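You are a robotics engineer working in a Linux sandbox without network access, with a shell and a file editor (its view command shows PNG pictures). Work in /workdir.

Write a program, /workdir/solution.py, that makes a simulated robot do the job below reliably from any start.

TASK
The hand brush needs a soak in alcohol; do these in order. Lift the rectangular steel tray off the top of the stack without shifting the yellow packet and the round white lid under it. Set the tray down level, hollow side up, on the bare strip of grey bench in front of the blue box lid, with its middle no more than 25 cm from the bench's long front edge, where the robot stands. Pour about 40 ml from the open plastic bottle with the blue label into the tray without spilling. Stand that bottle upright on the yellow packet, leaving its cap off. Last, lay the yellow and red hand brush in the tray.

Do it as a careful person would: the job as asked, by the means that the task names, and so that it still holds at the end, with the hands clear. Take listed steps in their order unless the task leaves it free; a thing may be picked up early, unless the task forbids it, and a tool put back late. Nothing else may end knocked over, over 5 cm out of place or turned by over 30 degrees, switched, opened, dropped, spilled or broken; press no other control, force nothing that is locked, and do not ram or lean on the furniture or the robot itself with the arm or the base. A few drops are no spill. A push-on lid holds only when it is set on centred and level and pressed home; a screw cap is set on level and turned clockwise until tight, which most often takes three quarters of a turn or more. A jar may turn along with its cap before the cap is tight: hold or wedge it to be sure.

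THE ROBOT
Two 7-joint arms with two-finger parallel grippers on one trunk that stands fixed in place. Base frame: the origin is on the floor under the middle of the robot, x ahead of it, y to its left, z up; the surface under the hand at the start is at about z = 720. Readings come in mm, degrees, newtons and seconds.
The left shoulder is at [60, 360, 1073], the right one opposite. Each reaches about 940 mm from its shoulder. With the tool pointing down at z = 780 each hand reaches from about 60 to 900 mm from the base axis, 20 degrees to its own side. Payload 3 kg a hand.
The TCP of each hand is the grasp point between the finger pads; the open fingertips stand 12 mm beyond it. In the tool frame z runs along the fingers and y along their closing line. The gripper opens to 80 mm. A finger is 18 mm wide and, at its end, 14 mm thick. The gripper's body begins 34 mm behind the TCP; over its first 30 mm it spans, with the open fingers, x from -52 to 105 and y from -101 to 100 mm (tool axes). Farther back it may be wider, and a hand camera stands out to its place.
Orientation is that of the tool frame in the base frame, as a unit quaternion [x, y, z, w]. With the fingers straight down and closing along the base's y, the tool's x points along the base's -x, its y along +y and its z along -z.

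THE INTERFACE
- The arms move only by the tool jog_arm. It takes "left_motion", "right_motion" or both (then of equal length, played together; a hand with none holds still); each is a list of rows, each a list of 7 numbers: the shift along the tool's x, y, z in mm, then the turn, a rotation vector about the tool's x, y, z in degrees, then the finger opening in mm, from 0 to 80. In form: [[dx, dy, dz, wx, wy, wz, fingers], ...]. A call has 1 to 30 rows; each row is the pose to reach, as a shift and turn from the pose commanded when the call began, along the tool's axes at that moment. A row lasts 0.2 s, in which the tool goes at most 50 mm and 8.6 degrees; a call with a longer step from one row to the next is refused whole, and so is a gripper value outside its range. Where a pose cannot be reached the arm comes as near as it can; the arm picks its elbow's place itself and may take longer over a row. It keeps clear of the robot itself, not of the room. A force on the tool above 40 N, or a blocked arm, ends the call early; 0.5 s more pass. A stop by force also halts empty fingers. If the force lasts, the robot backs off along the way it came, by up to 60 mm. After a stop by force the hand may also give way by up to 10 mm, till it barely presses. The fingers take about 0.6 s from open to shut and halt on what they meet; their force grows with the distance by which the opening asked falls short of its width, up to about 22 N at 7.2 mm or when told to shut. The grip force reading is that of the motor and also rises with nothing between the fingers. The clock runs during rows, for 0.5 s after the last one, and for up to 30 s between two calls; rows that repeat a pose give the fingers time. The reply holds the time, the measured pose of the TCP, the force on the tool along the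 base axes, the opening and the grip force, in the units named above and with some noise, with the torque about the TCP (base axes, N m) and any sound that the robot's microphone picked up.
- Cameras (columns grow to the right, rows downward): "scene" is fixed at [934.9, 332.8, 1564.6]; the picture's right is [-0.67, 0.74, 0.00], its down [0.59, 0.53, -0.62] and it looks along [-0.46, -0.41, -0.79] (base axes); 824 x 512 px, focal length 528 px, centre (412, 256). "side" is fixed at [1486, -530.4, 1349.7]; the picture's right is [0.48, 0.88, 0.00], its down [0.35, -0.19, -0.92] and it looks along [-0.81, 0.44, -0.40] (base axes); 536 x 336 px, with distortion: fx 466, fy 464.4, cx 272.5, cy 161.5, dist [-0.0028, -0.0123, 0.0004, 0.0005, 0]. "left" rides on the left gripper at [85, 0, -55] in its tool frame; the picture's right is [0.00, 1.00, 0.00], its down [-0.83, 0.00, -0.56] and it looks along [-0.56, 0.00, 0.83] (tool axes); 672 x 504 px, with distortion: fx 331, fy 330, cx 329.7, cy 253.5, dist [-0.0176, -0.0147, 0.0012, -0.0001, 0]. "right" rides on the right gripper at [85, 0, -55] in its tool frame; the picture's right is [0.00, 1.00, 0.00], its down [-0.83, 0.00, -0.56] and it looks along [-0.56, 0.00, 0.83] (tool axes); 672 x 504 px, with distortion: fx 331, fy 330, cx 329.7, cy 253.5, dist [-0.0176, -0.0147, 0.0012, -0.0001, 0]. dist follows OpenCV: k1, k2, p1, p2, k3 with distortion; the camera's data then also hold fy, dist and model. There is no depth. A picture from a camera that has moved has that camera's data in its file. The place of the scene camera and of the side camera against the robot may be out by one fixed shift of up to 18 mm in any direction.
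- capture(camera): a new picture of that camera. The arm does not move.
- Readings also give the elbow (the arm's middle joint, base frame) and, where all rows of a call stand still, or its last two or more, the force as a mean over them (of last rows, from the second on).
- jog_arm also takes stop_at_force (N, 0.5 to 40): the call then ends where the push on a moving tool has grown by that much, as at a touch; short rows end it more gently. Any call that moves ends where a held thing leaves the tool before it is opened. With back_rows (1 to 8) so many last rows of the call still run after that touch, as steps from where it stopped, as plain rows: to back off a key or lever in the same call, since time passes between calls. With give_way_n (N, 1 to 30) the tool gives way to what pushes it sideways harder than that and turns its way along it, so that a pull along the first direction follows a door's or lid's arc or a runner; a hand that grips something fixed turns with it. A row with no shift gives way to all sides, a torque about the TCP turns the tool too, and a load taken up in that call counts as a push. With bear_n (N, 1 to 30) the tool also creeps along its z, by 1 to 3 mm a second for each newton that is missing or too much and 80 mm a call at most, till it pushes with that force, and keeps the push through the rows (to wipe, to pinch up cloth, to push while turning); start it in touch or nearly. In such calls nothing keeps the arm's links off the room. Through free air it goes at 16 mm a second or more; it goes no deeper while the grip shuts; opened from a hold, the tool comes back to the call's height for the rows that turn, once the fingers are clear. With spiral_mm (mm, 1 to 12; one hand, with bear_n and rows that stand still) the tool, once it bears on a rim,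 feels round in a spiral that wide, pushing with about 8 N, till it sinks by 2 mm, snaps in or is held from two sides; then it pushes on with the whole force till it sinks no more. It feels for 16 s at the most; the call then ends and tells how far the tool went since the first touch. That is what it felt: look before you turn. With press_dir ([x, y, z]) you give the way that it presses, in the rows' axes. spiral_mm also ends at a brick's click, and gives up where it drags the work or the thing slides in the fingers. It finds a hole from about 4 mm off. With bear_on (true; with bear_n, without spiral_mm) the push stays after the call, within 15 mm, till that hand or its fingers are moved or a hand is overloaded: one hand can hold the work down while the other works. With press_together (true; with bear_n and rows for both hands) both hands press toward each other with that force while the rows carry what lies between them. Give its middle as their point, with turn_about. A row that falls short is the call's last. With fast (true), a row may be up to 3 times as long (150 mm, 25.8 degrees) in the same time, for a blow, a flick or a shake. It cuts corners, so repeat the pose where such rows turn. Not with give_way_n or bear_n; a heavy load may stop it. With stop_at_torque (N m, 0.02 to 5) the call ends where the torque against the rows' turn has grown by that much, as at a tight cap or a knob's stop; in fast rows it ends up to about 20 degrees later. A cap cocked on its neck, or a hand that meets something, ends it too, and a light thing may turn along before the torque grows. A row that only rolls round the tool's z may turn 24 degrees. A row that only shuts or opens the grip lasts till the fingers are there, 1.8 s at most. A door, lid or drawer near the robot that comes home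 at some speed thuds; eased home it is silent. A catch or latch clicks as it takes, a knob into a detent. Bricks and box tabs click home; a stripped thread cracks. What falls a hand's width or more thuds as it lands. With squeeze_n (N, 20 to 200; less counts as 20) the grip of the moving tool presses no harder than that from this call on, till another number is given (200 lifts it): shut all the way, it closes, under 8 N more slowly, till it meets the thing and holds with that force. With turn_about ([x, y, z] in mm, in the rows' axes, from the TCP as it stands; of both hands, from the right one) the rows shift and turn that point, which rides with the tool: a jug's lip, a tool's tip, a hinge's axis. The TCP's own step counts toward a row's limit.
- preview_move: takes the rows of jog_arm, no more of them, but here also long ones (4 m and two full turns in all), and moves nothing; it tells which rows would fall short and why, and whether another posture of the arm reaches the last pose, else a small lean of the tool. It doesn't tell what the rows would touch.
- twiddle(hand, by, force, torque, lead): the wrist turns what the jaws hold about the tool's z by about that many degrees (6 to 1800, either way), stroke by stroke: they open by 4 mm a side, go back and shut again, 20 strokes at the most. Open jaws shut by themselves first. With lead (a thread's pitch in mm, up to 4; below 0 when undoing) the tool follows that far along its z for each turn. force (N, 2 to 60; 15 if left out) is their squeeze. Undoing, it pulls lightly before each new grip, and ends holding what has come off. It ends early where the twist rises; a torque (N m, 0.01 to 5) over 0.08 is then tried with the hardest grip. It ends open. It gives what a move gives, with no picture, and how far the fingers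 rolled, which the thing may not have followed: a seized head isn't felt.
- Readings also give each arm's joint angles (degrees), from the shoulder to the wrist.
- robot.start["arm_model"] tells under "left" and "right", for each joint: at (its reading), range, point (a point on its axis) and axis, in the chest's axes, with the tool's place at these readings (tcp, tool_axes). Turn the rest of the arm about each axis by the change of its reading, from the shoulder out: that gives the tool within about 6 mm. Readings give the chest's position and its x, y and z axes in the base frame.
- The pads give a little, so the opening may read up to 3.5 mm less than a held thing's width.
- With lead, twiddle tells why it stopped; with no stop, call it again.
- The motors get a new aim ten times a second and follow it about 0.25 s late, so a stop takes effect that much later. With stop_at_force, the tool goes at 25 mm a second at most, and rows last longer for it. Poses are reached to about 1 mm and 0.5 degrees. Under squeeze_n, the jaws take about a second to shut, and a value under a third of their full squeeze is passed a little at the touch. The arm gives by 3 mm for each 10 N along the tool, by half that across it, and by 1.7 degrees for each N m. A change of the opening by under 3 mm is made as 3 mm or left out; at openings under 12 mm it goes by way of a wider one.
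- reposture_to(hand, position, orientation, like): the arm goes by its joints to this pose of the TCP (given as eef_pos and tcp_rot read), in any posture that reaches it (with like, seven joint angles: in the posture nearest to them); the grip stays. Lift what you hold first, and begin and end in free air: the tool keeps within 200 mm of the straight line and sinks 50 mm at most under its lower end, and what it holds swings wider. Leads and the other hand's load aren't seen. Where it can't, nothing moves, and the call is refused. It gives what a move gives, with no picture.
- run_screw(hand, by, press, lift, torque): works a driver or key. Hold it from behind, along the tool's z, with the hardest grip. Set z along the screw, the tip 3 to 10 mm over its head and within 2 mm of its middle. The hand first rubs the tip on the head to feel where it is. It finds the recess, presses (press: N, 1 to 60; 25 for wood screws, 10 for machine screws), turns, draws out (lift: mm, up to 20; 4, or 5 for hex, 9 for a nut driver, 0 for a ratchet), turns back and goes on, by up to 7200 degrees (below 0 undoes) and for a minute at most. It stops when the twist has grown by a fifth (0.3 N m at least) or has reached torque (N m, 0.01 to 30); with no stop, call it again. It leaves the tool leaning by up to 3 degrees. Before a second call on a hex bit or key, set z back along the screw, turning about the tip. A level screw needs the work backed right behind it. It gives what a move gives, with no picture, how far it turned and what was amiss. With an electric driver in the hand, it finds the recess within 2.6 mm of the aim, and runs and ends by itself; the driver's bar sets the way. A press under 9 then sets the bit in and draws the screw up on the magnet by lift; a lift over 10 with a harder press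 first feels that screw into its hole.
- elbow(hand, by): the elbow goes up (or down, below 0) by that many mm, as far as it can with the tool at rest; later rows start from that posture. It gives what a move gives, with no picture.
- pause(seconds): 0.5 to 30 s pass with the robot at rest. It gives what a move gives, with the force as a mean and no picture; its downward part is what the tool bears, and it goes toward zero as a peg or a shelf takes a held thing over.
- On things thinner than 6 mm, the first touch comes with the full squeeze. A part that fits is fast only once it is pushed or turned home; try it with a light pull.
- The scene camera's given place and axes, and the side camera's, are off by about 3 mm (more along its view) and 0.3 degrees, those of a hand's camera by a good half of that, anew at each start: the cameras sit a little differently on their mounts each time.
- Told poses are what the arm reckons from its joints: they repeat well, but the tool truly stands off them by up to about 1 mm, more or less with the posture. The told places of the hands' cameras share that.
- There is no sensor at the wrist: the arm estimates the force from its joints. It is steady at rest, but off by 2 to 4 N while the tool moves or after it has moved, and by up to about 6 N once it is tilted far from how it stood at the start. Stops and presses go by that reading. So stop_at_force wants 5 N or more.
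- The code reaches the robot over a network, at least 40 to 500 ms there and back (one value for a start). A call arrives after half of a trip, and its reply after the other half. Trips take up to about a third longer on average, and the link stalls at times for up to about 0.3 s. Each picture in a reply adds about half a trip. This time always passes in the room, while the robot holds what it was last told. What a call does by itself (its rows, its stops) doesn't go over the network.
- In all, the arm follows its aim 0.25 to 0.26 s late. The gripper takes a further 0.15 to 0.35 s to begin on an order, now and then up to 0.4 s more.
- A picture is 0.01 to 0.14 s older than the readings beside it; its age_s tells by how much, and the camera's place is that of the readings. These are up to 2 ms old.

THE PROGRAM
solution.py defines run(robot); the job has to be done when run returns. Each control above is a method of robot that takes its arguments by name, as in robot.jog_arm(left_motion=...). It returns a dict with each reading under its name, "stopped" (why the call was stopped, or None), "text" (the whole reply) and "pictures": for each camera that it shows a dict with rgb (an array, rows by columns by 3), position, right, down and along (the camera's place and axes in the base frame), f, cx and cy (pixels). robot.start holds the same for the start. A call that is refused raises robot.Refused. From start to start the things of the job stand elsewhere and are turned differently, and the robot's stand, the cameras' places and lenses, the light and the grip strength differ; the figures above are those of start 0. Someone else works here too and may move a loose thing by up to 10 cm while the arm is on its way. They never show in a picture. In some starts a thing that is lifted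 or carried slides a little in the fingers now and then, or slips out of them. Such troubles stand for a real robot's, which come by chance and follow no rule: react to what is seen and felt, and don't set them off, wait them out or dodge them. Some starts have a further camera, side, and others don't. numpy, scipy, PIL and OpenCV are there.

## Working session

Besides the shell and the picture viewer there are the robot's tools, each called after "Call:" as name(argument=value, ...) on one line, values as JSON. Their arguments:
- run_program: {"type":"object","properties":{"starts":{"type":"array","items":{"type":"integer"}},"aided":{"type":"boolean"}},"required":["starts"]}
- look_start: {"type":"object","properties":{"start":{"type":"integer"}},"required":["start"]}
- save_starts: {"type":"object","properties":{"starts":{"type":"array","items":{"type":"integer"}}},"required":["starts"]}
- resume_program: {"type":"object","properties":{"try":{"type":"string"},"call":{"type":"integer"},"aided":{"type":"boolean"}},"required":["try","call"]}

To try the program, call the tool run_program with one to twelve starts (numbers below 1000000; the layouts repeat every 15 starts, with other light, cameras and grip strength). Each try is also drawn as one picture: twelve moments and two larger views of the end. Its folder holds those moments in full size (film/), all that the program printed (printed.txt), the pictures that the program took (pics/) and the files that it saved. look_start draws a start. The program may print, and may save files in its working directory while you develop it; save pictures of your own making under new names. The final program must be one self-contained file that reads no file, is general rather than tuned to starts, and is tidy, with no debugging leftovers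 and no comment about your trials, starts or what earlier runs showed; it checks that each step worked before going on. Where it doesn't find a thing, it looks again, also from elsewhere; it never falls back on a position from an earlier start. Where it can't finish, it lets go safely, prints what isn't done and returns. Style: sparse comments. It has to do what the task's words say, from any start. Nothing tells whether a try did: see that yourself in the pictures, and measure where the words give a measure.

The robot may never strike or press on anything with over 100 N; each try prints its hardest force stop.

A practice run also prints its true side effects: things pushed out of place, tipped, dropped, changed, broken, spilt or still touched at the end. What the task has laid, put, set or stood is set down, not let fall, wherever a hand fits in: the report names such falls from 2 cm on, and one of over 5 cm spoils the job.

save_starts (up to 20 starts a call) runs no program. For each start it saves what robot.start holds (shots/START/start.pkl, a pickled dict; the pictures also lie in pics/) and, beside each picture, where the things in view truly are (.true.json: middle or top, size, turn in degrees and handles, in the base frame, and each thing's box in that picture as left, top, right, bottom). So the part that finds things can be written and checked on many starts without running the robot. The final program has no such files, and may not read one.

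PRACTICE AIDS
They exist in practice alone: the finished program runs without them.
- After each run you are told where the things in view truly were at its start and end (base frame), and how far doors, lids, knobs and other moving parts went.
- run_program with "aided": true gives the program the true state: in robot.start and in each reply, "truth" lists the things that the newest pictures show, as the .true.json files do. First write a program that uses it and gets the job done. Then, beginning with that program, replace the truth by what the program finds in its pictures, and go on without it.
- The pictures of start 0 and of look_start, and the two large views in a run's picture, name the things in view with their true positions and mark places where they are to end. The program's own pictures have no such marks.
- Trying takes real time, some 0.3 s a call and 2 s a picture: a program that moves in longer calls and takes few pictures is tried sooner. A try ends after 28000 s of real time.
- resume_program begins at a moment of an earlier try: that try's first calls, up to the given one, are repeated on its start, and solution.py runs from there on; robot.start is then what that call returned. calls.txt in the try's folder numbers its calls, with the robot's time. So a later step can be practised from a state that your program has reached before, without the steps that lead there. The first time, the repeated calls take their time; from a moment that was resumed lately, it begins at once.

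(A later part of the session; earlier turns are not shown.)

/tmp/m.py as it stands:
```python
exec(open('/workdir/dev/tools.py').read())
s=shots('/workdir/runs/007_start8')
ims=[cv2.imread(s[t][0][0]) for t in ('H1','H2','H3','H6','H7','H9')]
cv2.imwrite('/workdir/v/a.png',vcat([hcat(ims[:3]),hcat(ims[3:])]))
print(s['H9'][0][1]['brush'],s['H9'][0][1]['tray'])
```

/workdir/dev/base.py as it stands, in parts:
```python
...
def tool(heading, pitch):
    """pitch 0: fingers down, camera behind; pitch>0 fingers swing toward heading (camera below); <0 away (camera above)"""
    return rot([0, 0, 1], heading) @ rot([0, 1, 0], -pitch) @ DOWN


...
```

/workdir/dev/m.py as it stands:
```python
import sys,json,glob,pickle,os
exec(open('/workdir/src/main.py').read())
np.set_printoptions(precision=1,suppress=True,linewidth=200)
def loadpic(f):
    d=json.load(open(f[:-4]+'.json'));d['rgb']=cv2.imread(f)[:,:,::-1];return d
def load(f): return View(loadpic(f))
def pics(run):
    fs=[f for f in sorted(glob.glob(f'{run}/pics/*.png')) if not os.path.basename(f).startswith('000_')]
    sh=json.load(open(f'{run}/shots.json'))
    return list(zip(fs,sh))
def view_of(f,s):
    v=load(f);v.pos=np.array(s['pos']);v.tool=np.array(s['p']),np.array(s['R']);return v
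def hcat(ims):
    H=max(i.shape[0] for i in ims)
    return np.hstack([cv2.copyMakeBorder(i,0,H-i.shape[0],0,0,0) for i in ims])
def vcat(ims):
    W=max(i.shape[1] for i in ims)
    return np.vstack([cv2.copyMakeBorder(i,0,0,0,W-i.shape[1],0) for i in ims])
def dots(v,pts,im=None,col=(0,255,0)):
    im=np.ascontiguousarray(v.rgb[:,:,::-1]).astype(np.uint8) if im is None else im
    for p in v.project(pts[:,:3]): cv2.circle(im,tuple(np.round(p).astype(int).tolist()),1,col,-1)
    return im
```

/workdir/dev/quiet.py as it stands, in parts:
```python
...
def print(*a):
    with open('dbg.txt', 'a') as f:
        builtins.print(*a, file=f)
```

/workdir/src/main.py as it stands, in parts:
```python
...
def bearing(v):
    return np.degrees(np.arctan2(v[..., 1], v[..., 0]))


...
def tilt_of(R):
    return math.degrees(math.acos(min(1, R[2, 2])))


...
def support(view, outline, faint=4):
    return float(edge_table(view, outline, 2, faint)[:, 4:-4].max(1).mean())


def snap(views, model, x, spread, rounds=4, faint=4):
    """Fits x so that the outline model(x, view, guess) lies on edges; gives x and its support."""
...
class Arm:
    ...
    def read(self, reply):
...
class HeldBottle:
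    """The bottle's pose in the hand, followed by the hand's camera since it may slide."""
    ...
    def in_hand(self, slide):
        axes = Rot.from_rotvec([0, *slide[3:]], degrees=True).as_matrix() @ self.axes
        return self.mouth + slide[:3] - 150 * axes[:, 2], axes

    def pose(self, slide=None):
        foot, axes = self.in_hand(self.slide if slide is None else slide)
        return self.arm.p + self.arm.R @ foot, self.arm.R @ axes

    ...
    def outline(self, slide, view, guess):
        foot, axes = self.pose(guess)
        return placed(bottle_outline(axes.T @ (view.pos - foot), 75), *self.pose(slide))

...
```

View /workdir/v/a.png

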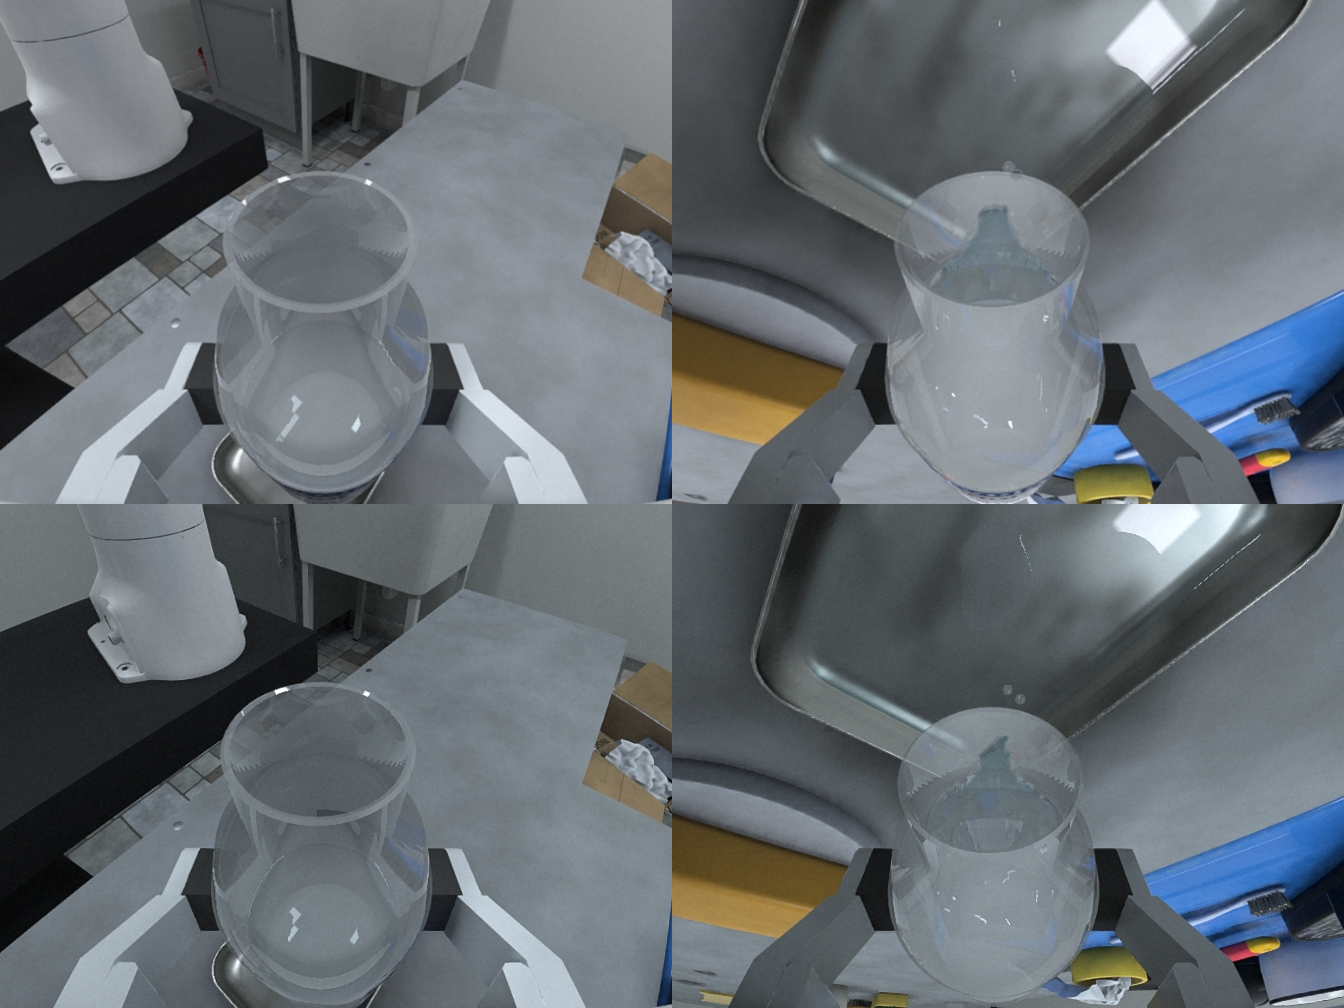

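```bash
cd /workdir && cat > /tmp/s.py <<'E'
exec(open('/workdir/dev/m.py').read())
import re
class A: pass
for r in sys.argv[1:]:
    ps=pics(r);txt=open(r+'/dbg.txt').read()
    i0=[i for i,p in enumerate(ps) if p[1]['who'][:2]==['check','take_bottle']][-1]
    foot=eval(re.findall(r'snap approach_bottle \((\[.*?\])',txt)[-1])
    arm=A();arm.p,arm.R=np.array(ps[i0][1]['p']),np.array(ps[i0][1]['R'])
    hb=HeldBottle(arm,np.array(foot),bearing(arm.R[:,2]))
    print(r);held=np.zeros(5)
    for f,s in ps[i0:]:
        if s['who'][0]!='check': continue
        v=view_of(f,s);arm.p,arm.R=v.tool
        x,fit=snap([v],hb.outline,held,[3,1,3,4,1],rounds=5)
        y,fy=snap([v],hb.outline,held,[.15,.15,.15,.1,.1],rounds=2)
        tilt=tilt_of(hb.pose(held)[1])
        print(f"  {tilt:3.0f} {np.round(x,1)} fit {fit:.2f} held {support(v,hb.outline(held,v,held)):.2f} near {fy:.2f} {np.round(y-held,1)}")
        if tilt<12 or fy<0.6*fit: held=x
E
python3 /tmp/s.py runs/008_start20 runs/010_start2[013] 2>&1 | cut -c1-110
```

```text
runs/008_start20
    0 [ 0.1  0.1 -0.1  0.1  0.2] fit 0.49 held 0.46 near 0.49 [ 0.2  0.1 -0.2  0.2  0.2]
    0 [-2.  -0.2  8.  -6.1  0.5] fit 0.50 held 0.12 near 0.18 [-0.2 -0.2 -0.   0.2  0.5]
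    0 [-2.1 -0.5  7.9 -6.2  0.4] fit 0.57 held 0.41 near 0.58 [-0.1 -0.3 -0.1 -0.1 -0.2]
    0 [-2.1 -0.5  7.8 -6.2  0.4] fit 0.59 held 0.58 near 0.58 [-0. -0.  0. -0. -0.]
    0 [-2.1 -0.5  7.9 -6.2  0.4] fit 0.59 held 0.58 near 0.58 [-0.  -0.   0.  -0.1 -0.1]
   25 [-2.5 -0.   8.2 -6.   0.5] fit 0.53 held 0.21 near 0.53 [-0.4  0.5  0.4  0.1  0.2]
   50 [-2.7  0.   7.9 -6.1  0.5] fit 0.46 held 0.15 near 0.47 [-0.7  0.5  0.1  0.1  0.2]
   62 [-2.9 -0.3  8.2 -6.   0.6] fit 0.45 held 0.20 near 0.46 [-0.9  0.2  0.4  0.1  0.2]
   74 [-3.  -0.4  8.4 -5.7  0.5] fit 0.47 held 0.14 near 0.47 [-0.9  0.1  0.6  0.4  0.1]
   76 [-3.2 -0.1  8.4 -5.8  0.7] fit 0.46 held 0.17 near 0.47 [-1.1  0.3  0.6  0.2  0.2]
   78 [-2.7 -0.2  8.6 -5.7  0.6] fit 0.47 held 0.26 near 0.45 [-0.6  0.3  0.8  0.4  0.1]
   80 [-3.  -0.1  8.4 -5.8  0.6] fit 0.46 held 0.18 near 0.46 [-0.9  0.4  0.6  0.3  0.2]
   82 [-3.  -0.   8.7 -5.8  0.6] fit 0.43 held 0.22 near 0.44 [-0.9  0.4  0.8  0.4  0.2]
   84 [-2.8 -0.1  7.9 -5.8  0.6] fit 0.43 held 0.14 near 0.44 [-0.8  0.3  0.1  0.4  0.1]
   86 [-3.1 -0.2  8.8 -5.6  0.5] fit 0.41 held 0.12 near 0.27 [-0.6 -0.   0.2  0.   0.2]
   86 [-2.4 -0.1  7.4 -4.8  0.6] fit 0.41 held 0.22 near 0.37 [-0.3  0.3  0.1  0.4  0.1]
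   88 [-2.4 -0.2  7.8 -4.9  0.6] fit 0.41 held 0.20 near 0.37 [-0.3  0.2  0.4  0.4  0.1]
   88 [-2.5 -0.2  7.4 -4.8  0.6] fit 0.42 held 0.26 near 0.37 [-0.4  0.2  0.   0.4  0.1]
    2 [-1.7  0.2  6.5 -5.1  0.6] fit 0.56 held 0.20 near 0.50 [ 0.3  0.6 -0.9  0.5  0.2]
    0 [-2.   0.1  6.6 -5.1  0.6] fit 0.55 held 0.39 near 0.57 [-0.3 -0.1  0.1 -0.   0. ]
    0 [-2.   0.1  6.5 -5.1  0.6] fit 0.58 held 0.57 near 0.57 [-0.  0. -0. -0. -0.]
    0 [-1.7  0.3  6.7 -4.9  0.7] fit 0.55 held 0.25 near 0.54 [0.3 0.2 0.2 0.1 0.1]
    0 [-1.7  0.3  6.6 -5.   0.7] fit 0.50 held 0.51 near 0.50 [ 0.   0.  -0.1 -0.1  0. ]
runs/010_start20
    0 [0.  1.1 0.1 0.1 0.4] fit 0.48 held 0.14 near 0.48 [-0.   1.1  0.1  0.1  0.4]
    0 [ 0.3  0.7 -0.3 -0.   0.4] fit 0.53 held 0.23 near 0.53 [ 0.3 -0.4 -0.4 -0.  -0.1]
    0 [ 0.1  0.5  0.  -0.   0.5] fit 0.53 held 0.38 near 0.54 [-0.2 -0.2  0.2  0.   0.1]
    0 [0.1 0.5 0.  0.  0.5] fit 0.55 held 0.55 near 0.54 [ 0.   0.  -0.   0.1 -0. ]
    0 [0.1 0.5 0.  0.1 0.5] fit 0.55 held 0.55 near 0.54 [ 0.1  0.  -0.1  0.  -0. ]
   25 [-0.1  0.8  0.1  0.   0.4] fit 0.51 held 0.23 near 0.52 [-0.2  0.3  0.1 -0.  -0.1]
   50 [-0.6  1.   0.3  0.1  0.5] fit 0.48 held 0.14 near 0.49 [-0.7  0.5  0.3 -0.   0. ]
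   62 [-6.8  0.6 -0.9  3.   0.5] fit 0.45 held 0.14 near 0.15 [-0.1  0.3  0.1  0.3 -0.3]
   71 [-6.7  0.6 -0.5  3.3  0.7] fit 0.42 held 0.21 near 0.42 [ 0.  -0.1  0.4  0.2  0.1]
   74 [-7.1  0.9 -0.5  3.4  0.7] fit 0.39 held 0.23 near 0.39 [-0.3  0.2  0.3  0.3  0.2]
   76 [-6.3  0.6 -3.   3.8  0.2] fit 0.39 held 0.14 near 0.21 [-0.1 -0.1 -0.5 -0.4  0.2]
   77 [-6.6  0.6 -3.1  3.7  0.4] fit 0.38 held 0.26 near 0.38 [-0.4  0.  -0.  -0.1  0.1]
   79 [-5.6  0.8  0.9  2.4  0.6] fit 0.41 held 0.07 near 0.10 [ 0.2 -0.1  0.4 -0.2  0.3]
   83 [-5.5  0.5  0.6  2.6  0.5] fit 0.37 held 0.28 near 0.37 [ 0.1 -0.3 -0.3  0.1 -0.1]
   85 [-5.8  0.6  1.   2.4  0.6] fit 0.36 held 0.34 near 0.36 [-0.1 -0.1  0.1  0.1  0. ]
   86 [-5.5  0.7  0.2  3.6  0.7] fit 0.35 held 0.30 near 0.32 [ 0.1 -0.1 -0.1  0.  -0. ]
   86 [-5.5  0.7  0.1  3.6  0.7] fit 0.35 held 0.29 near 0.34 [ 0.1 -0.1 -0.2 -0.1 -0.1]
    0 [-5.1  0.6 -0.5  3.1  0.6] fit 0.56 held 0.27 near 0.52 [ 0.5 -0.2 -1.2  0.3  0. ]
    0 [-5.   0.7 -0.7  3.1  0.5] fit 0.56 held 0.39 near 0.56 [ 0.   0.2 -0.2 -0.  -0.1]
    0 [-5.   0.7 -0.7  3.   0.5] fit 0.56 held 0.57 near 0.58 [-0.  0. -0.  0. -0.]
    0 [-5.6  0.4 -0.3  3.   0.6] fit 0.57 held 0.28 near 0.55 [-0.6 -0.3  0.4 -0.   0.2]
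    0 [-4.9  1.  -0.4  2.4  0.6] fit 0.52 held 0.21 near 0.51 [ 0.6  0.6 -0.  -0.1 -0.2]
runs/010_start21
    0 [-0.  -0.3 -0.1  0.1  0.2] fit 0.45 held 0.18 near 0.45 [-0.  -0.3 -0.1  0.2  0.2]
    0 [-0.1 -0.6  0.1  0.1  0.3] fit 0.55 held 0.24 near 0.54 [-0.  -0.4  0.2  0.1  0. ]
    0 [-0.2 -0.9 -0.4  0.2  0.2] fit 0.55 held 0.27 near 0.55 [-0.1 -0.3 -0.5  0.1 -0.1]
    0 [-0.2 -0.9 -0.4  0.2  0.2] fit 0.56 held 0.56 near 0.56 [-0.  -0.   0.1  0.  -0. ]
    0 [-0.2 -0.9 -0.3  0.2  0.2] fit 0.55 held 0.56 near 0.55 [-0.   0.   0.  -0.  -0.1]
   25 [-0.6 -0.8  0.1  0.2  0.2] fit 0.52 held 0.31 near 0.52 [-0.4  0.   0.5  0.  -0. ]
   49 [-1.  -0.7  0.8  0.2  0.1] fit 0.44 held 0.15 near 0.45 [-0.8  0.1  1.2 -0.  -0.1]
   61 [-0.9 -0.7  0.3  0.2  0.2] fit 0.43 held 0.24 near 0.44 [-0.7  0.1  0.7  0.1  0. ]
   73 [-0.9 -0.9  0.7  0.2  0.1] fit 0.43 held 0.13 near 0.37 [-0.5  0.2  0.5  0.   0.1]
   75 [-0.9 -0.6  0.9  0.3  0.2] fit 0.42 held 0.19 near 0.39 [-0.6  0.1  0.7  0.  -0.2]
   77 [-0.8 -0.7  1.1  0.3  0.1] fit 0.42 held 0.17 near 0.38 [-0.5  0.   0.9  0.  -0.3]
   79 [-1.4 -0.7 -0.6  1.3  0.5] fit 0.42 held 0.09 near 0.34 [-0.9 -0.2  0.6  0.3 -0.2]
   81 [-1.6 -0.5 -0.8  1.9  0.5] fit 0.41 held 0.06 near 0.39 [-1.4  0.2  0.2  0.7  0.1]
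   83 [-1.9 -0.5 -0.4  1.9  0.4] fit 0.40 held 0.03 near 0.35 [-1.6  0.4  0.5  0.8  0.3]
   85 [-1.6 -0.7 -0.5  2.   0.4] fit 0.39 held 0.07 near 0.18 [-0.2  0.3  0.1  0.6  0. ]
   85 [-1.5 -0.5 -0.2  1.9  0.6] fit 0.38 held 0.36 near 0.38 [ 0.1  0.1  0.3 -0.   0.1]
   85 [-1.6 -0.4 -0.4  1.8  0.5] fit 0.39 held 0.27 near 0.38 [-0.   0.3  0.  -0.2  0.1]
   85 [-1.5 -0.6 -0.2  1.9  0.4] fit 0.39 held 0.37 near 0.40 [ 0.1  0.   0.3 -0.   0. ]
   85 [-1.6 -0.7 -0.3  1.9  0.4] fit 0.37 held 0.38 near 0.39 [-0.   0.   0.2 -0.1  0.1]
    0 [-0.7 -0.5 -1.9  1.8  0.5] fit 0.52 held 0.14 near 0.36 [ 0.6  0.  -0.8  0.1  0.2]
    0 [-0.6 -0.6 -1.7  1.9  0.5] fit 0.54 held 0.47 near 0.54 [ 0.  -0.1  0.2 -0.   0. ]
    0 [-0.6 -0.6 -1.7  1.9  0.4] fit 0.52 held 0.52 near 0.52 [-0. -0. -0.  0.  0.]
    0 [-0.5 -0.6 -1.5  1.9  0.5] fit 0.51 held 0.43 near 0.51 [ 0.   0.1  0.3 -0.1  0. ]
    0 [-0.8  0.1 -1.7  1.8  0.6] fit 0.49 held 0.17 near 0.50 [-0.3  0.7 -0.2 -0.   0. ]
runs/010_start23
    0 [-0.1  0.9 -0.2  0.3  0.3] fit 0.52 held 0.16 near 0.52 [-0.1  0.9 -0.1  0.3  0.3]
    0 [0.6 1.2 0.4 0.4 0.3] fit 0.55 held 0.18 near 0.53 [ 0.6  0.3  0.6 -0.   0. ]
    0 [0.4 1.1 0.4 0.3 0.3] fit 0.53 held 0.47 near 0.53 [-0.1 -0.1 -0.1 -0.   0. ]
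    0 [0.4 1.1 0.4 0.3 0.3] fit 0.54 held 0.53 near 0.55 [ 0. -0. -0.  0.  0.]
    0 [0.4 1.1 0.4 0.3 0.3] fit 0.54 held 0.54 near 0.53 [ 0.   0.  -0.1  0.   0. ]
   25 [1.  1.1 0.7 0.4 0.3] fit 0.50 held 0.32 near 0.50 [ 0.5  0.   0.3  0.1 -0. ]
   48 [ 1.   1.  -0.2  0.3  0.2] fit 0.45 held 0.23 near 0.46 [ 0.5 -0.1 -0.5 -0.  -0.1]
   60 [ 1.2  1.1 -0.  -0.2  0.2] fit 0.48 held 0.30 near 0.45 [ 0.7  0.  -0.5  0.  -0.1]
   72 [ 1.4  1.3 -0.4  0.4  0.2] fit 0.46 held 0.21 near 0.45 [ 1.   0.2 -0.8  0.1 -0.1]
   73 [ 1.2  1.3 -0.5 -0.2  0.1] fit 0.43 held 0.17 near 0.26 [-0.1 -0.2  0.1  0.2  0.1]
   75 [ 1.3  1.2 -0.7 -0.1  0.1] fit 0.43 held 0.12 near 0.42 [ 0.8  0.1 -1.  -0.  -0.1]
   77 [ 1.2  1.5 -0.3 -0.2  0.1] fit 0.42 held 0.23 near 0.41 [ 0.7  0.4 -0.8 -0.  -0.1]
   80 [ 1.6  1.5 -0.5 -0.1  0.2] fit 0.42 held 0.22 near 0.31 [ 0.2  0.4 -0.6 -0.1  0.3]
   81 [ 1.1  0.9 -0.8 -0.1  0.1] fit 0.40 held 0.12 near 0.39 [ 0.6 -0.2 -1.2 -0.  -0.2]
   83 [ 1.1  1.3 -0.  -0.3  0. ] fit 0.39 held 0.18 near 0.37 [ 0.7  0.2 -0.7  0.1 -0.2]
   83 [ 1.2  1.1 -0.8 -0.2  0.1] fit 0.40 held 0.12 near 0.25 [ 0.2 -0.4 -0.3  0.2  0.1]
   83 [ 1.2  1.3 -0.5  0.4  0.2] fit 0.40 held 0.13 near 0.39 [ 0.8  0.1 -1.   0.1 -0.2]
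   83 [ 1.3  1.2 -0.9  0.4  0.2] fit 0.39 held 0.10 near 0.31 [-0.2  0.1 -0.8 -0.2  0.3]
    0 [0.6 1.2 0.4 0.3 0.2] fit 0.57 held 0.55 near 0.56 [ 0.1  0.   0.  -0.  -0.1]
    0 [0.1 0.9 0.4 0.4 0.3] fit 0.53 held 0.24 near 0.53 [-0.5 -0.3  0.   0.1 -0. ]
    0 [0.1 0.9 0.4 0.5 0.3] fit 0.55 held 0.55 near 0.56 [-0. -0.  0.  0. -0.]
    0 [ 1.   0.5 -0.3  0.4  0.2] fit 0.51 held 0.26 near 0.30 [ 0.5 -0.4 -0.3 -0.1 -0.4]
    0 [0.2 0.9 0.3 0.3 0.2] fit 0.53 held 0.21 near 0.53 [-0.9  0.4  0.6 -0.1  0. ]
```

```bash
cd /workdir && cat > /tmp/c.py <<'E'
exec(open('/workdir/dev/m.py').read())
np.set_printoptions(precision=2)
for r in sys.argv[1:]:
    print(r);M0=None
    for f,s in pics(r):
        if s['hand']!='right': continue
        v=load(f);p,R=np.array(s['p']),np.array(s['R'])
        M=v.axes@R
        if M0 is None: M0=M
        print('  ',s['who'][1][:14].ljust(14),round(math.degrees(math.asin(-R[2,2]))),R.T@(v.pos-p),Rot.from_matrix(M0.T@M).as_rotvec(degrees=True))
E
python3 /tmp/c.py runs/010_start23; cat runs/010_start23/pics/$(ls runs/010_start23/pics | grep right.json | tail -1)
```

```text
runs/010_start23
   shift_tray     11 [ 85.02  -1.58 -54.56] [ 0. -0.  0.]
   shift_tray     14 [ 85.77  -1.37 -54.71] [-0.06 -0.06 -0.05]
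   run            14 [ 85.75  -1.41 -54.8 ] [-0.05 -0.06 -0.05]
   run            14 [ 85.79  -1.4  -55.04] [-0.06 -0.06 -0.05]
   g              15 [ 85.11  -0.96 -54.17] [-0.15  0.02 -0.03]
   g              15 [ 85.38  -1.07 -54.31] [ 0.34  0.29 -0.02]
   g              15 [ 85.35  -1.36 -54.51] [ 0.07  0.05 -0.06]
   g              15 [ 85.02  -1.22 -54.13] [ 0.14  0.07 -0.07]
   g              15 [ 84.89  -1.17 -54.84] [ 0.01 -0.03  0.03]
   take_bottle    15 [ 84.85  -1.34 -54.58] [ 0.12 -0.04 -0.02]
   settled_signs  16 [ 85.51  -0.95 -54.02] [ 0.1  -0.07 -0.07]
   level_signs    16 [ 85.39  -1.01 -54.07] [ 0.1  -0.07 -0.08]
   level_signs    16 [ 85.39  -1.01 -54.07] [ 0.1  -0.07 -0.08]
   tilt_now       16 [ 85.39  -1.01 -54.07] [ 0.1  -0.07 -0.08]
   tilt_now       41 [ 85.89  -1.01 -53.82] [ 0.01 -0.12  0.04]
   tilt_now       63 [ 85.94  -1.22 -54.61] [ 0.17 -0.04  0.04]
   tilt_now       75 [ 86.16  -1.08 -54.51] [0.09 0.01 0.09]
   tilt_now       87 [ 86.37  -0.91 -54.9 ] [ 0.1  -0.1   0.08]
   tilt_now       89 [ 86.16  -0.84 -55.1 ] [ 0.03 -0.08  0.12]
   tilt_now       89 [ 86.23  -1.03 -55.13] [ 0.15 -0.05  0.07]
   tilt_now       87 [ 86.12  -0.68 -54.85] [ 0.13 -0.04  0.05]
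   tilt_now       85 [ 86.46  -0.64 -55.07] [ 0.09 -0.14  0.03]
   tilt_now       83 [ 86.06  -1.24 -55.28] [ 0.09 -0.04  0.07]
   tilt_now       82 [ 86.09  -0.87 -54.66] [ 0.06 -0.05  0.13]
   tilt_now       82 [ 86.11  -1.03 -55.37] [ 0.07 -0.06  0.12]
   tilt_now       81 [ 86.15  -0.88 -54.96] [ 0.06 -0.07  0.09]
   tilt_now       81 [ 86.24  -0.89 -55.28] [ 0.06 -0.06  0.09]
   settled_signs  15 [ 85.58  -0.99 -53.91] [ 0.15  0.02 -0.03]
   level_signs    15 [ 85.09  -1.2  -53.97] [ 0.15 -0.06 -0.06]
   level_signs    15 [ 85.09  -1.2  -53.97] [ 0.15 -0.06 -0.06]
   set_bottle_dow 16 [ 86.07  -1.67 -54.69] [ 0.15 -0.02  0.05]
   set_bottle_dow 16 [ 85.21  -1.11 -54.07] [ 0.04  0.   -0.  ]
   _sbd2          16 [ 85.2   -0.9  -54.17] [ 0.11 -0.01 -0.1 ]
   _sbd2          16 [ 85.39  -1.33 -54.15] [ 0.05 -0.05 -0.03]
   _sbd2          16 [ 85.44  -1.17 -54.34] [ 0.04 -0.06 -0.03]
{"position": [489.2, -125.8, 975.8], "right": [0.9396, 0.342, 0.0054], "down": [0.2661, -0.7209, -0.6399], "along": [-0.215, 0.6028, -0.7684], "f": 331.0, "cx": 329.7, "cy": 253.5, "fy": 330.0, "dist": [-0.0176, -0.0147, 0.0012, -0.0001, 0], "model": "radial", "age_s": 0.044}
```

```bash
cd /workdir && cat > /tmp/s.py <<'E'
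exec(open('/workdir/dev/m.py').read())
import re
class A: pass
for r in sys.argv[1:]:
    ps=pics(r);txt=open(r+'/dbg.txt').read()
    i0=[i for i,p in enumerate(ps) if p[1]['who'][:2]==['check','take_bottle']][-1]
    foot=eval(re.findall(r'snap approach_bottle \((\[.*?\])',txt)[-1])
    arm=A();arm.p,arm.R=np.array(ps[i0][1]['p']),np.array(ps[i0][1]['R'])
    hb=HeldBottle(arm,np.array(foot),bearing(arm.R[:,2]))
    v0=view_of(*ps[i0])
    print(r);held=np.zeros(5)
    for f,s in ps[i0:]:
        if s['who'][0]!='check': continue
        v=view_of(f,s);v.pos,v.axes=v0.pos,v0.axes
        x,fit=snap([v],hb.outline,held,[3,1,3,4,1],rounds=5)
        sup=support(v,hb.outline(held,v,held))
        tilt=tilt_of(v.tool[1]@hb.in_hand(held)[1])
        print(f"  {tilt:3.0f} {np.round(x,1)} fit {fit:.2f} held {sup:.2f}  {sup/fit:.2f}")
        if tilt<12 or sup<0.6*fit: held=x
E
python3 /tmp/s.py runs/008_start20 runs/010_start2[013] 2>&1 | cut -c1-110
```

```text
runs/008_start20
    0 [ 0.1  0.1 -0.1  0.1  0.2] fit 0.49 held 0.46  0.95
    0 [-2.1  0.3  8.  -6.1  0.4] fit 0.51 held 0.12  0.23
    0 [-2.1  0.3  7.9 -6.1  0.4] fit 0.58 held 0.57  0.99
    0 [-2.1  0.3  7.9 -6.1  0.4] fit 0.59 held 0.59  1.00
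    0 [-2.1  0.3  8.  -6.1  0.4] fit 0.58 held 0.59  1.02
   25 [-2.2  0.3  8.  -6.   0.5] fit 0.53 held 0.53  1.01
   50 [-2.2  0.4  8.1 -6.1  0.5] fit 0.46 held 0.49  1.05
   62 [-2.1  0.4  8.  -6.   0.5] fit 0.45 held 0.44  0.97
   74 [-2.2  0.4  7.8 -5.8  0.5] fit 0.46 held 0.44  0.94
   76 [-2.1  0.4  7.8 -5.8  0.5] fit 0.47 held 0.44  0.94
   78 [-2.2  0.4  7.7 -5.7  0.6] fit 0.46 held 0.43  0.93
   80 [-2.1  0.4  7.7 -5.7  0.5] fit 0.46 held 0.43  0.93
   82 [-2.1  0.3  7.7 -5.7  0.5] fit 0.44 held 0.40  0.90
   84 [-2.1  0.4  7.7 -5.6  0.5] fit 0.44 held 0.39  0.87
   86 [-2.2  0.4  7.7 -5.6  0.5] fit 0.42 held 0.37  0.88
   86 [-1.8  0.5  6.6 -4.7  0.6] fit 0.42 held 0.32  0.77
   88 [-1.8  0.5  6.6 -4.7  0.6] fit 0.41 held 0.34  0.81
   88 [-1.7  0.5  6.5 -4.7  0.6] fit 0.42 held 0.33  0.78
    1 [-1.7  0.4  6.7 -5.   0.6] fit 0.56 held 0.41  0.73
    0 [-1.7  0.5  6.7 -5.1  0.6] fit 0.56 held 0.57  1.02
    0 [-1.7  0.5  6.7 -5.1  0.5] fit 0.57 held 0.57  0.99
    0 [-1.7  0.5  6.8 -5.   0.6] fit 0.55 held 0.55  0.99
    0 [-1.7  0.5  6.8 -4.9  0.7] fit 0.50 held 0.50  1.01
runs/010_start20
    0 [0.  1.1 0.1 0.1 0.4] fit 0.48 held 0.14  0.29
    0 [0.  1.2 0.1 0.1 0.5] fit 0.53 held 0.53  1.01
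    0 [-0.   1.1  0.1  0.1  0.5] fit 0.53 held 0.54  1.00
    0 [-0.   1.2  0.1  0.1  0.5] fit 0.55 held 0.55  1.00
    0 [-0.   1.2  0.1  0.1  0.5] fit 0.55 held 0.54  0.99
   25 [-0.   1.2  0.1  0.   0.5] fit 0.52 held 0.53  1.02
   50 [-0.1  1.1  0.1  0.1  0.5] fit 0.48 held 0.49  1.01
   62 [-6.2  1.2 -1.3  3.   0.6] fit 0.44 held 0.09  0.21
   71 [-6.2  1.2 -1.3  3.2  0.6] fit 0.41 held 0.42  1.03
   74 [-6.1  1.2 -1.3  3.3  0.6] fit 0.39 held 0.39  1.01
   76 [-6.1  0.9 -4.   3.8  0.3] fit 0.39 held 0.10  0.27
   77 [-6.1  1.  -3.9  3.7  0.3] fit 0.38 held 0.38  1.00
   79 [-5.   1.1 -0.4  2.6  0.5] fit 0.42 held 0.08  0.19
   82 [-5.   1.1 -0.3  2.4  0.5] fit 0.37 held 0.37  1.00
   84 [-5.1  1.1 -0.3  2.5  0.5] fit 0.36 held 0.36  0.99
   86 [-5.   1.1 -0.4  2.6  0.5] fit 0.33 held 0.32  0.98
   86 [-5.1  1.1 -0.4  3.2  0.5] fit 0.35 held 0.34  0.97
    0 [-5.   1.1 -0.4  3.1  0.6] fit 0.57 held 0.48  0.85
    0 [-5.1  1.1 -0.4  3.1  0.6] fit 0.57 held 0.56  0.99
    0 [-5.1  1.1 -0.4  3.1  0.6] fit 0.58 held 0.57  0.98
    0 [-5.   1.1 -0.4  3.1  0.7] fit 0.55 held 0.56  1.02
    0 [-5.1  1.1 -0.3  3.1  0.6] fit 0.52 held 0.51  0.98
runs/010_start21
    0 [-0.  -0.3 -0.1  0.1  0.2] fit 0.45 held 0.18  0.40
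    0 [-0.  -0.3 -0.1  0.2  0.2] fit 0.55 held 0.55  1.00
    0 [-0.  -0.3 -0.1  0.1  0.2] fit 0.55 held 0.55  1.00
    0 [ 0.  -0.3 -0.1  0.1  0.2] fit 0.56 held 0.56  1.00
    0 [ 0.  -0.3 -0.1  0.2  0.2] fit 0.56 held 0.55  0.98
   25 [-0.  -0.3 -0.   0.1  0.2] fit 0.52 held 0.52  0.98
   49 [-0.1 -0.2 -0.   0.1  0.3] fit 0.45 held 0.45  1.00
   61 [-0.  -0.3 -0.1  0.2  0.2] fit 0.43 held 0.43  1.00
   74 [-0.  -0.3 -0.1  0.2  0.2] fit 0.43 held 0.42  0.99
   75 [-0.1 -0.3 -0.1  0.2  0.2] fit 0.42 held 0.42  0.99
   77 [-0.  -0.3 -0.2  0.2  0.2] fit 0.41 held 0.41  0.98
   80 [-0.6  0.1 -1.6  1.4  0.6] fit 0.41 held 0.22  0.55
   80 [-0.5  0.  -1.6  1.3  0.5] fit 0.42 held 0.41  0.97
   82 [-0.6  0.  -1.7  1.9  0.5] fit 0.40 held 0.37  0.91
   84 [-0.5  0.1 -1.8  1.9  0.6] fit 0.40 held 0.34  0.85
   85 [-0.6  0.1 -1.6  1.6  0.7] fit 0.39 held 0.32  0.83
   85 [-0.6  0.1 -1.7  1.9  0.5] fit 0.39 held 0.33  0.86
   86 [-0.6  0.  -1.7  1.9  0.5] fit 0.39 held 0.35  0.89
   86 [-0.5  0.  -1.8  1.9  0.5] fit 0.38 held 0.33  0.88
    0 [-0.5  0.  -1.8  1.9  0.5] fit 0.52 held 0.44  0.84
    0 [-0.5  0.1 -1.8  1.9  0.6] fit 0.54 held 0.53  0.99
    0 [-0.5  0.  -1.8  1.9  0.5] fit 0.52 held 0.52  1.00
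    0 [-0.5  0.  -1.8  1.9  0.6] fit 0.51 held 0.51  1.01
    0 [-0.5  0.  -1.8  1.8  0.6] fit 0.50 held 0.49  0.98
runs/010_start23
    0 [-0.1  0.9 -0.2  0.3  0.3] fit 0.52 held 0.16  0.31
    0 [-0.1  0.9 -0.1  0.3  0.3] fit 0.53 held 0.55  1.03
    0 [-0.1  0.8 -0.2  0.3  0.3] fit 0.52 held 0.55  1.04
    0 [-0.1  0.8 -0.1  0.3  0.3] fit 0.53 held 0.54  1.02
    0 [-0.1  0.9 -0.1  0.3  0.3] fit 0.55 held 0.53  0.98
   25 [-0.1  0.8 -0.1  0.4  0.3] fit 0.50 held 0.49  0.99
   48 [-0.1  0.8 -0.1  0.4  0.3] fit 0.45 held 0.45  0.99
   60 [-0.1  0.8 -0.1 -0.1  0.3] fit 0.47 held 0.47  0.99
   72 [-0.1  0.8 -0.2  0.4  0.3] fit 0.45 held 0.45  1.01
   73 [-0.1  0.8 -0.1 -0.1  0.2] fit 0.44 held 0.43  0.98
   75 [-0.1  0.8 -0.1 -0.2  0.2] fit 0.43 held 0.42  0.98
   77 [-0.1  0.8 -0.  -0.2  0.2] fit 0.42 held 0.40  0.97
   80 [-0.1  0.8 -0.  -0.2  0.2] fit 0.42 held 0.40  0.94
   81 [-0.1  0.8 -0.1 -0.1  0.2] fit 0.41 held 0.39  0.96
   83 [-0.1  0.8 -0.  -0.2  0.2] fit 0.39 held 0.37  0.96
   83 [-0.1  0.8  0.1 -0.3  0.2] fit 0.41 held 0.37  0.90
   83 [-0.1  0.8 -0.  -0.2  0.2] fit 0.40 held 0.39  0.96
   83 [-0.1  0.8 -0.2  0.4  0.2] fit 0.40 held 0.40  1.00
    0 [-0.1  0.8 -0.3  0.5  0.3] fit 0.56 held 0.54  0.95
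    0 [-0.1  0.8 -0.2  0.5  0.3] fit 0.54 held 0.54  1.00
    0 [-0.1  0.8 -0.3  0.4  0.2] fit 0.55 held 0.56  1.01
    0 [-0.1  0.8 -0.3  0.4  0.2] fit 0.52 held 0.52  1.00
    0 [-0.1  0.8 -0.2  0.4  0.2] fit 0.53 held 0.54  1.02
```

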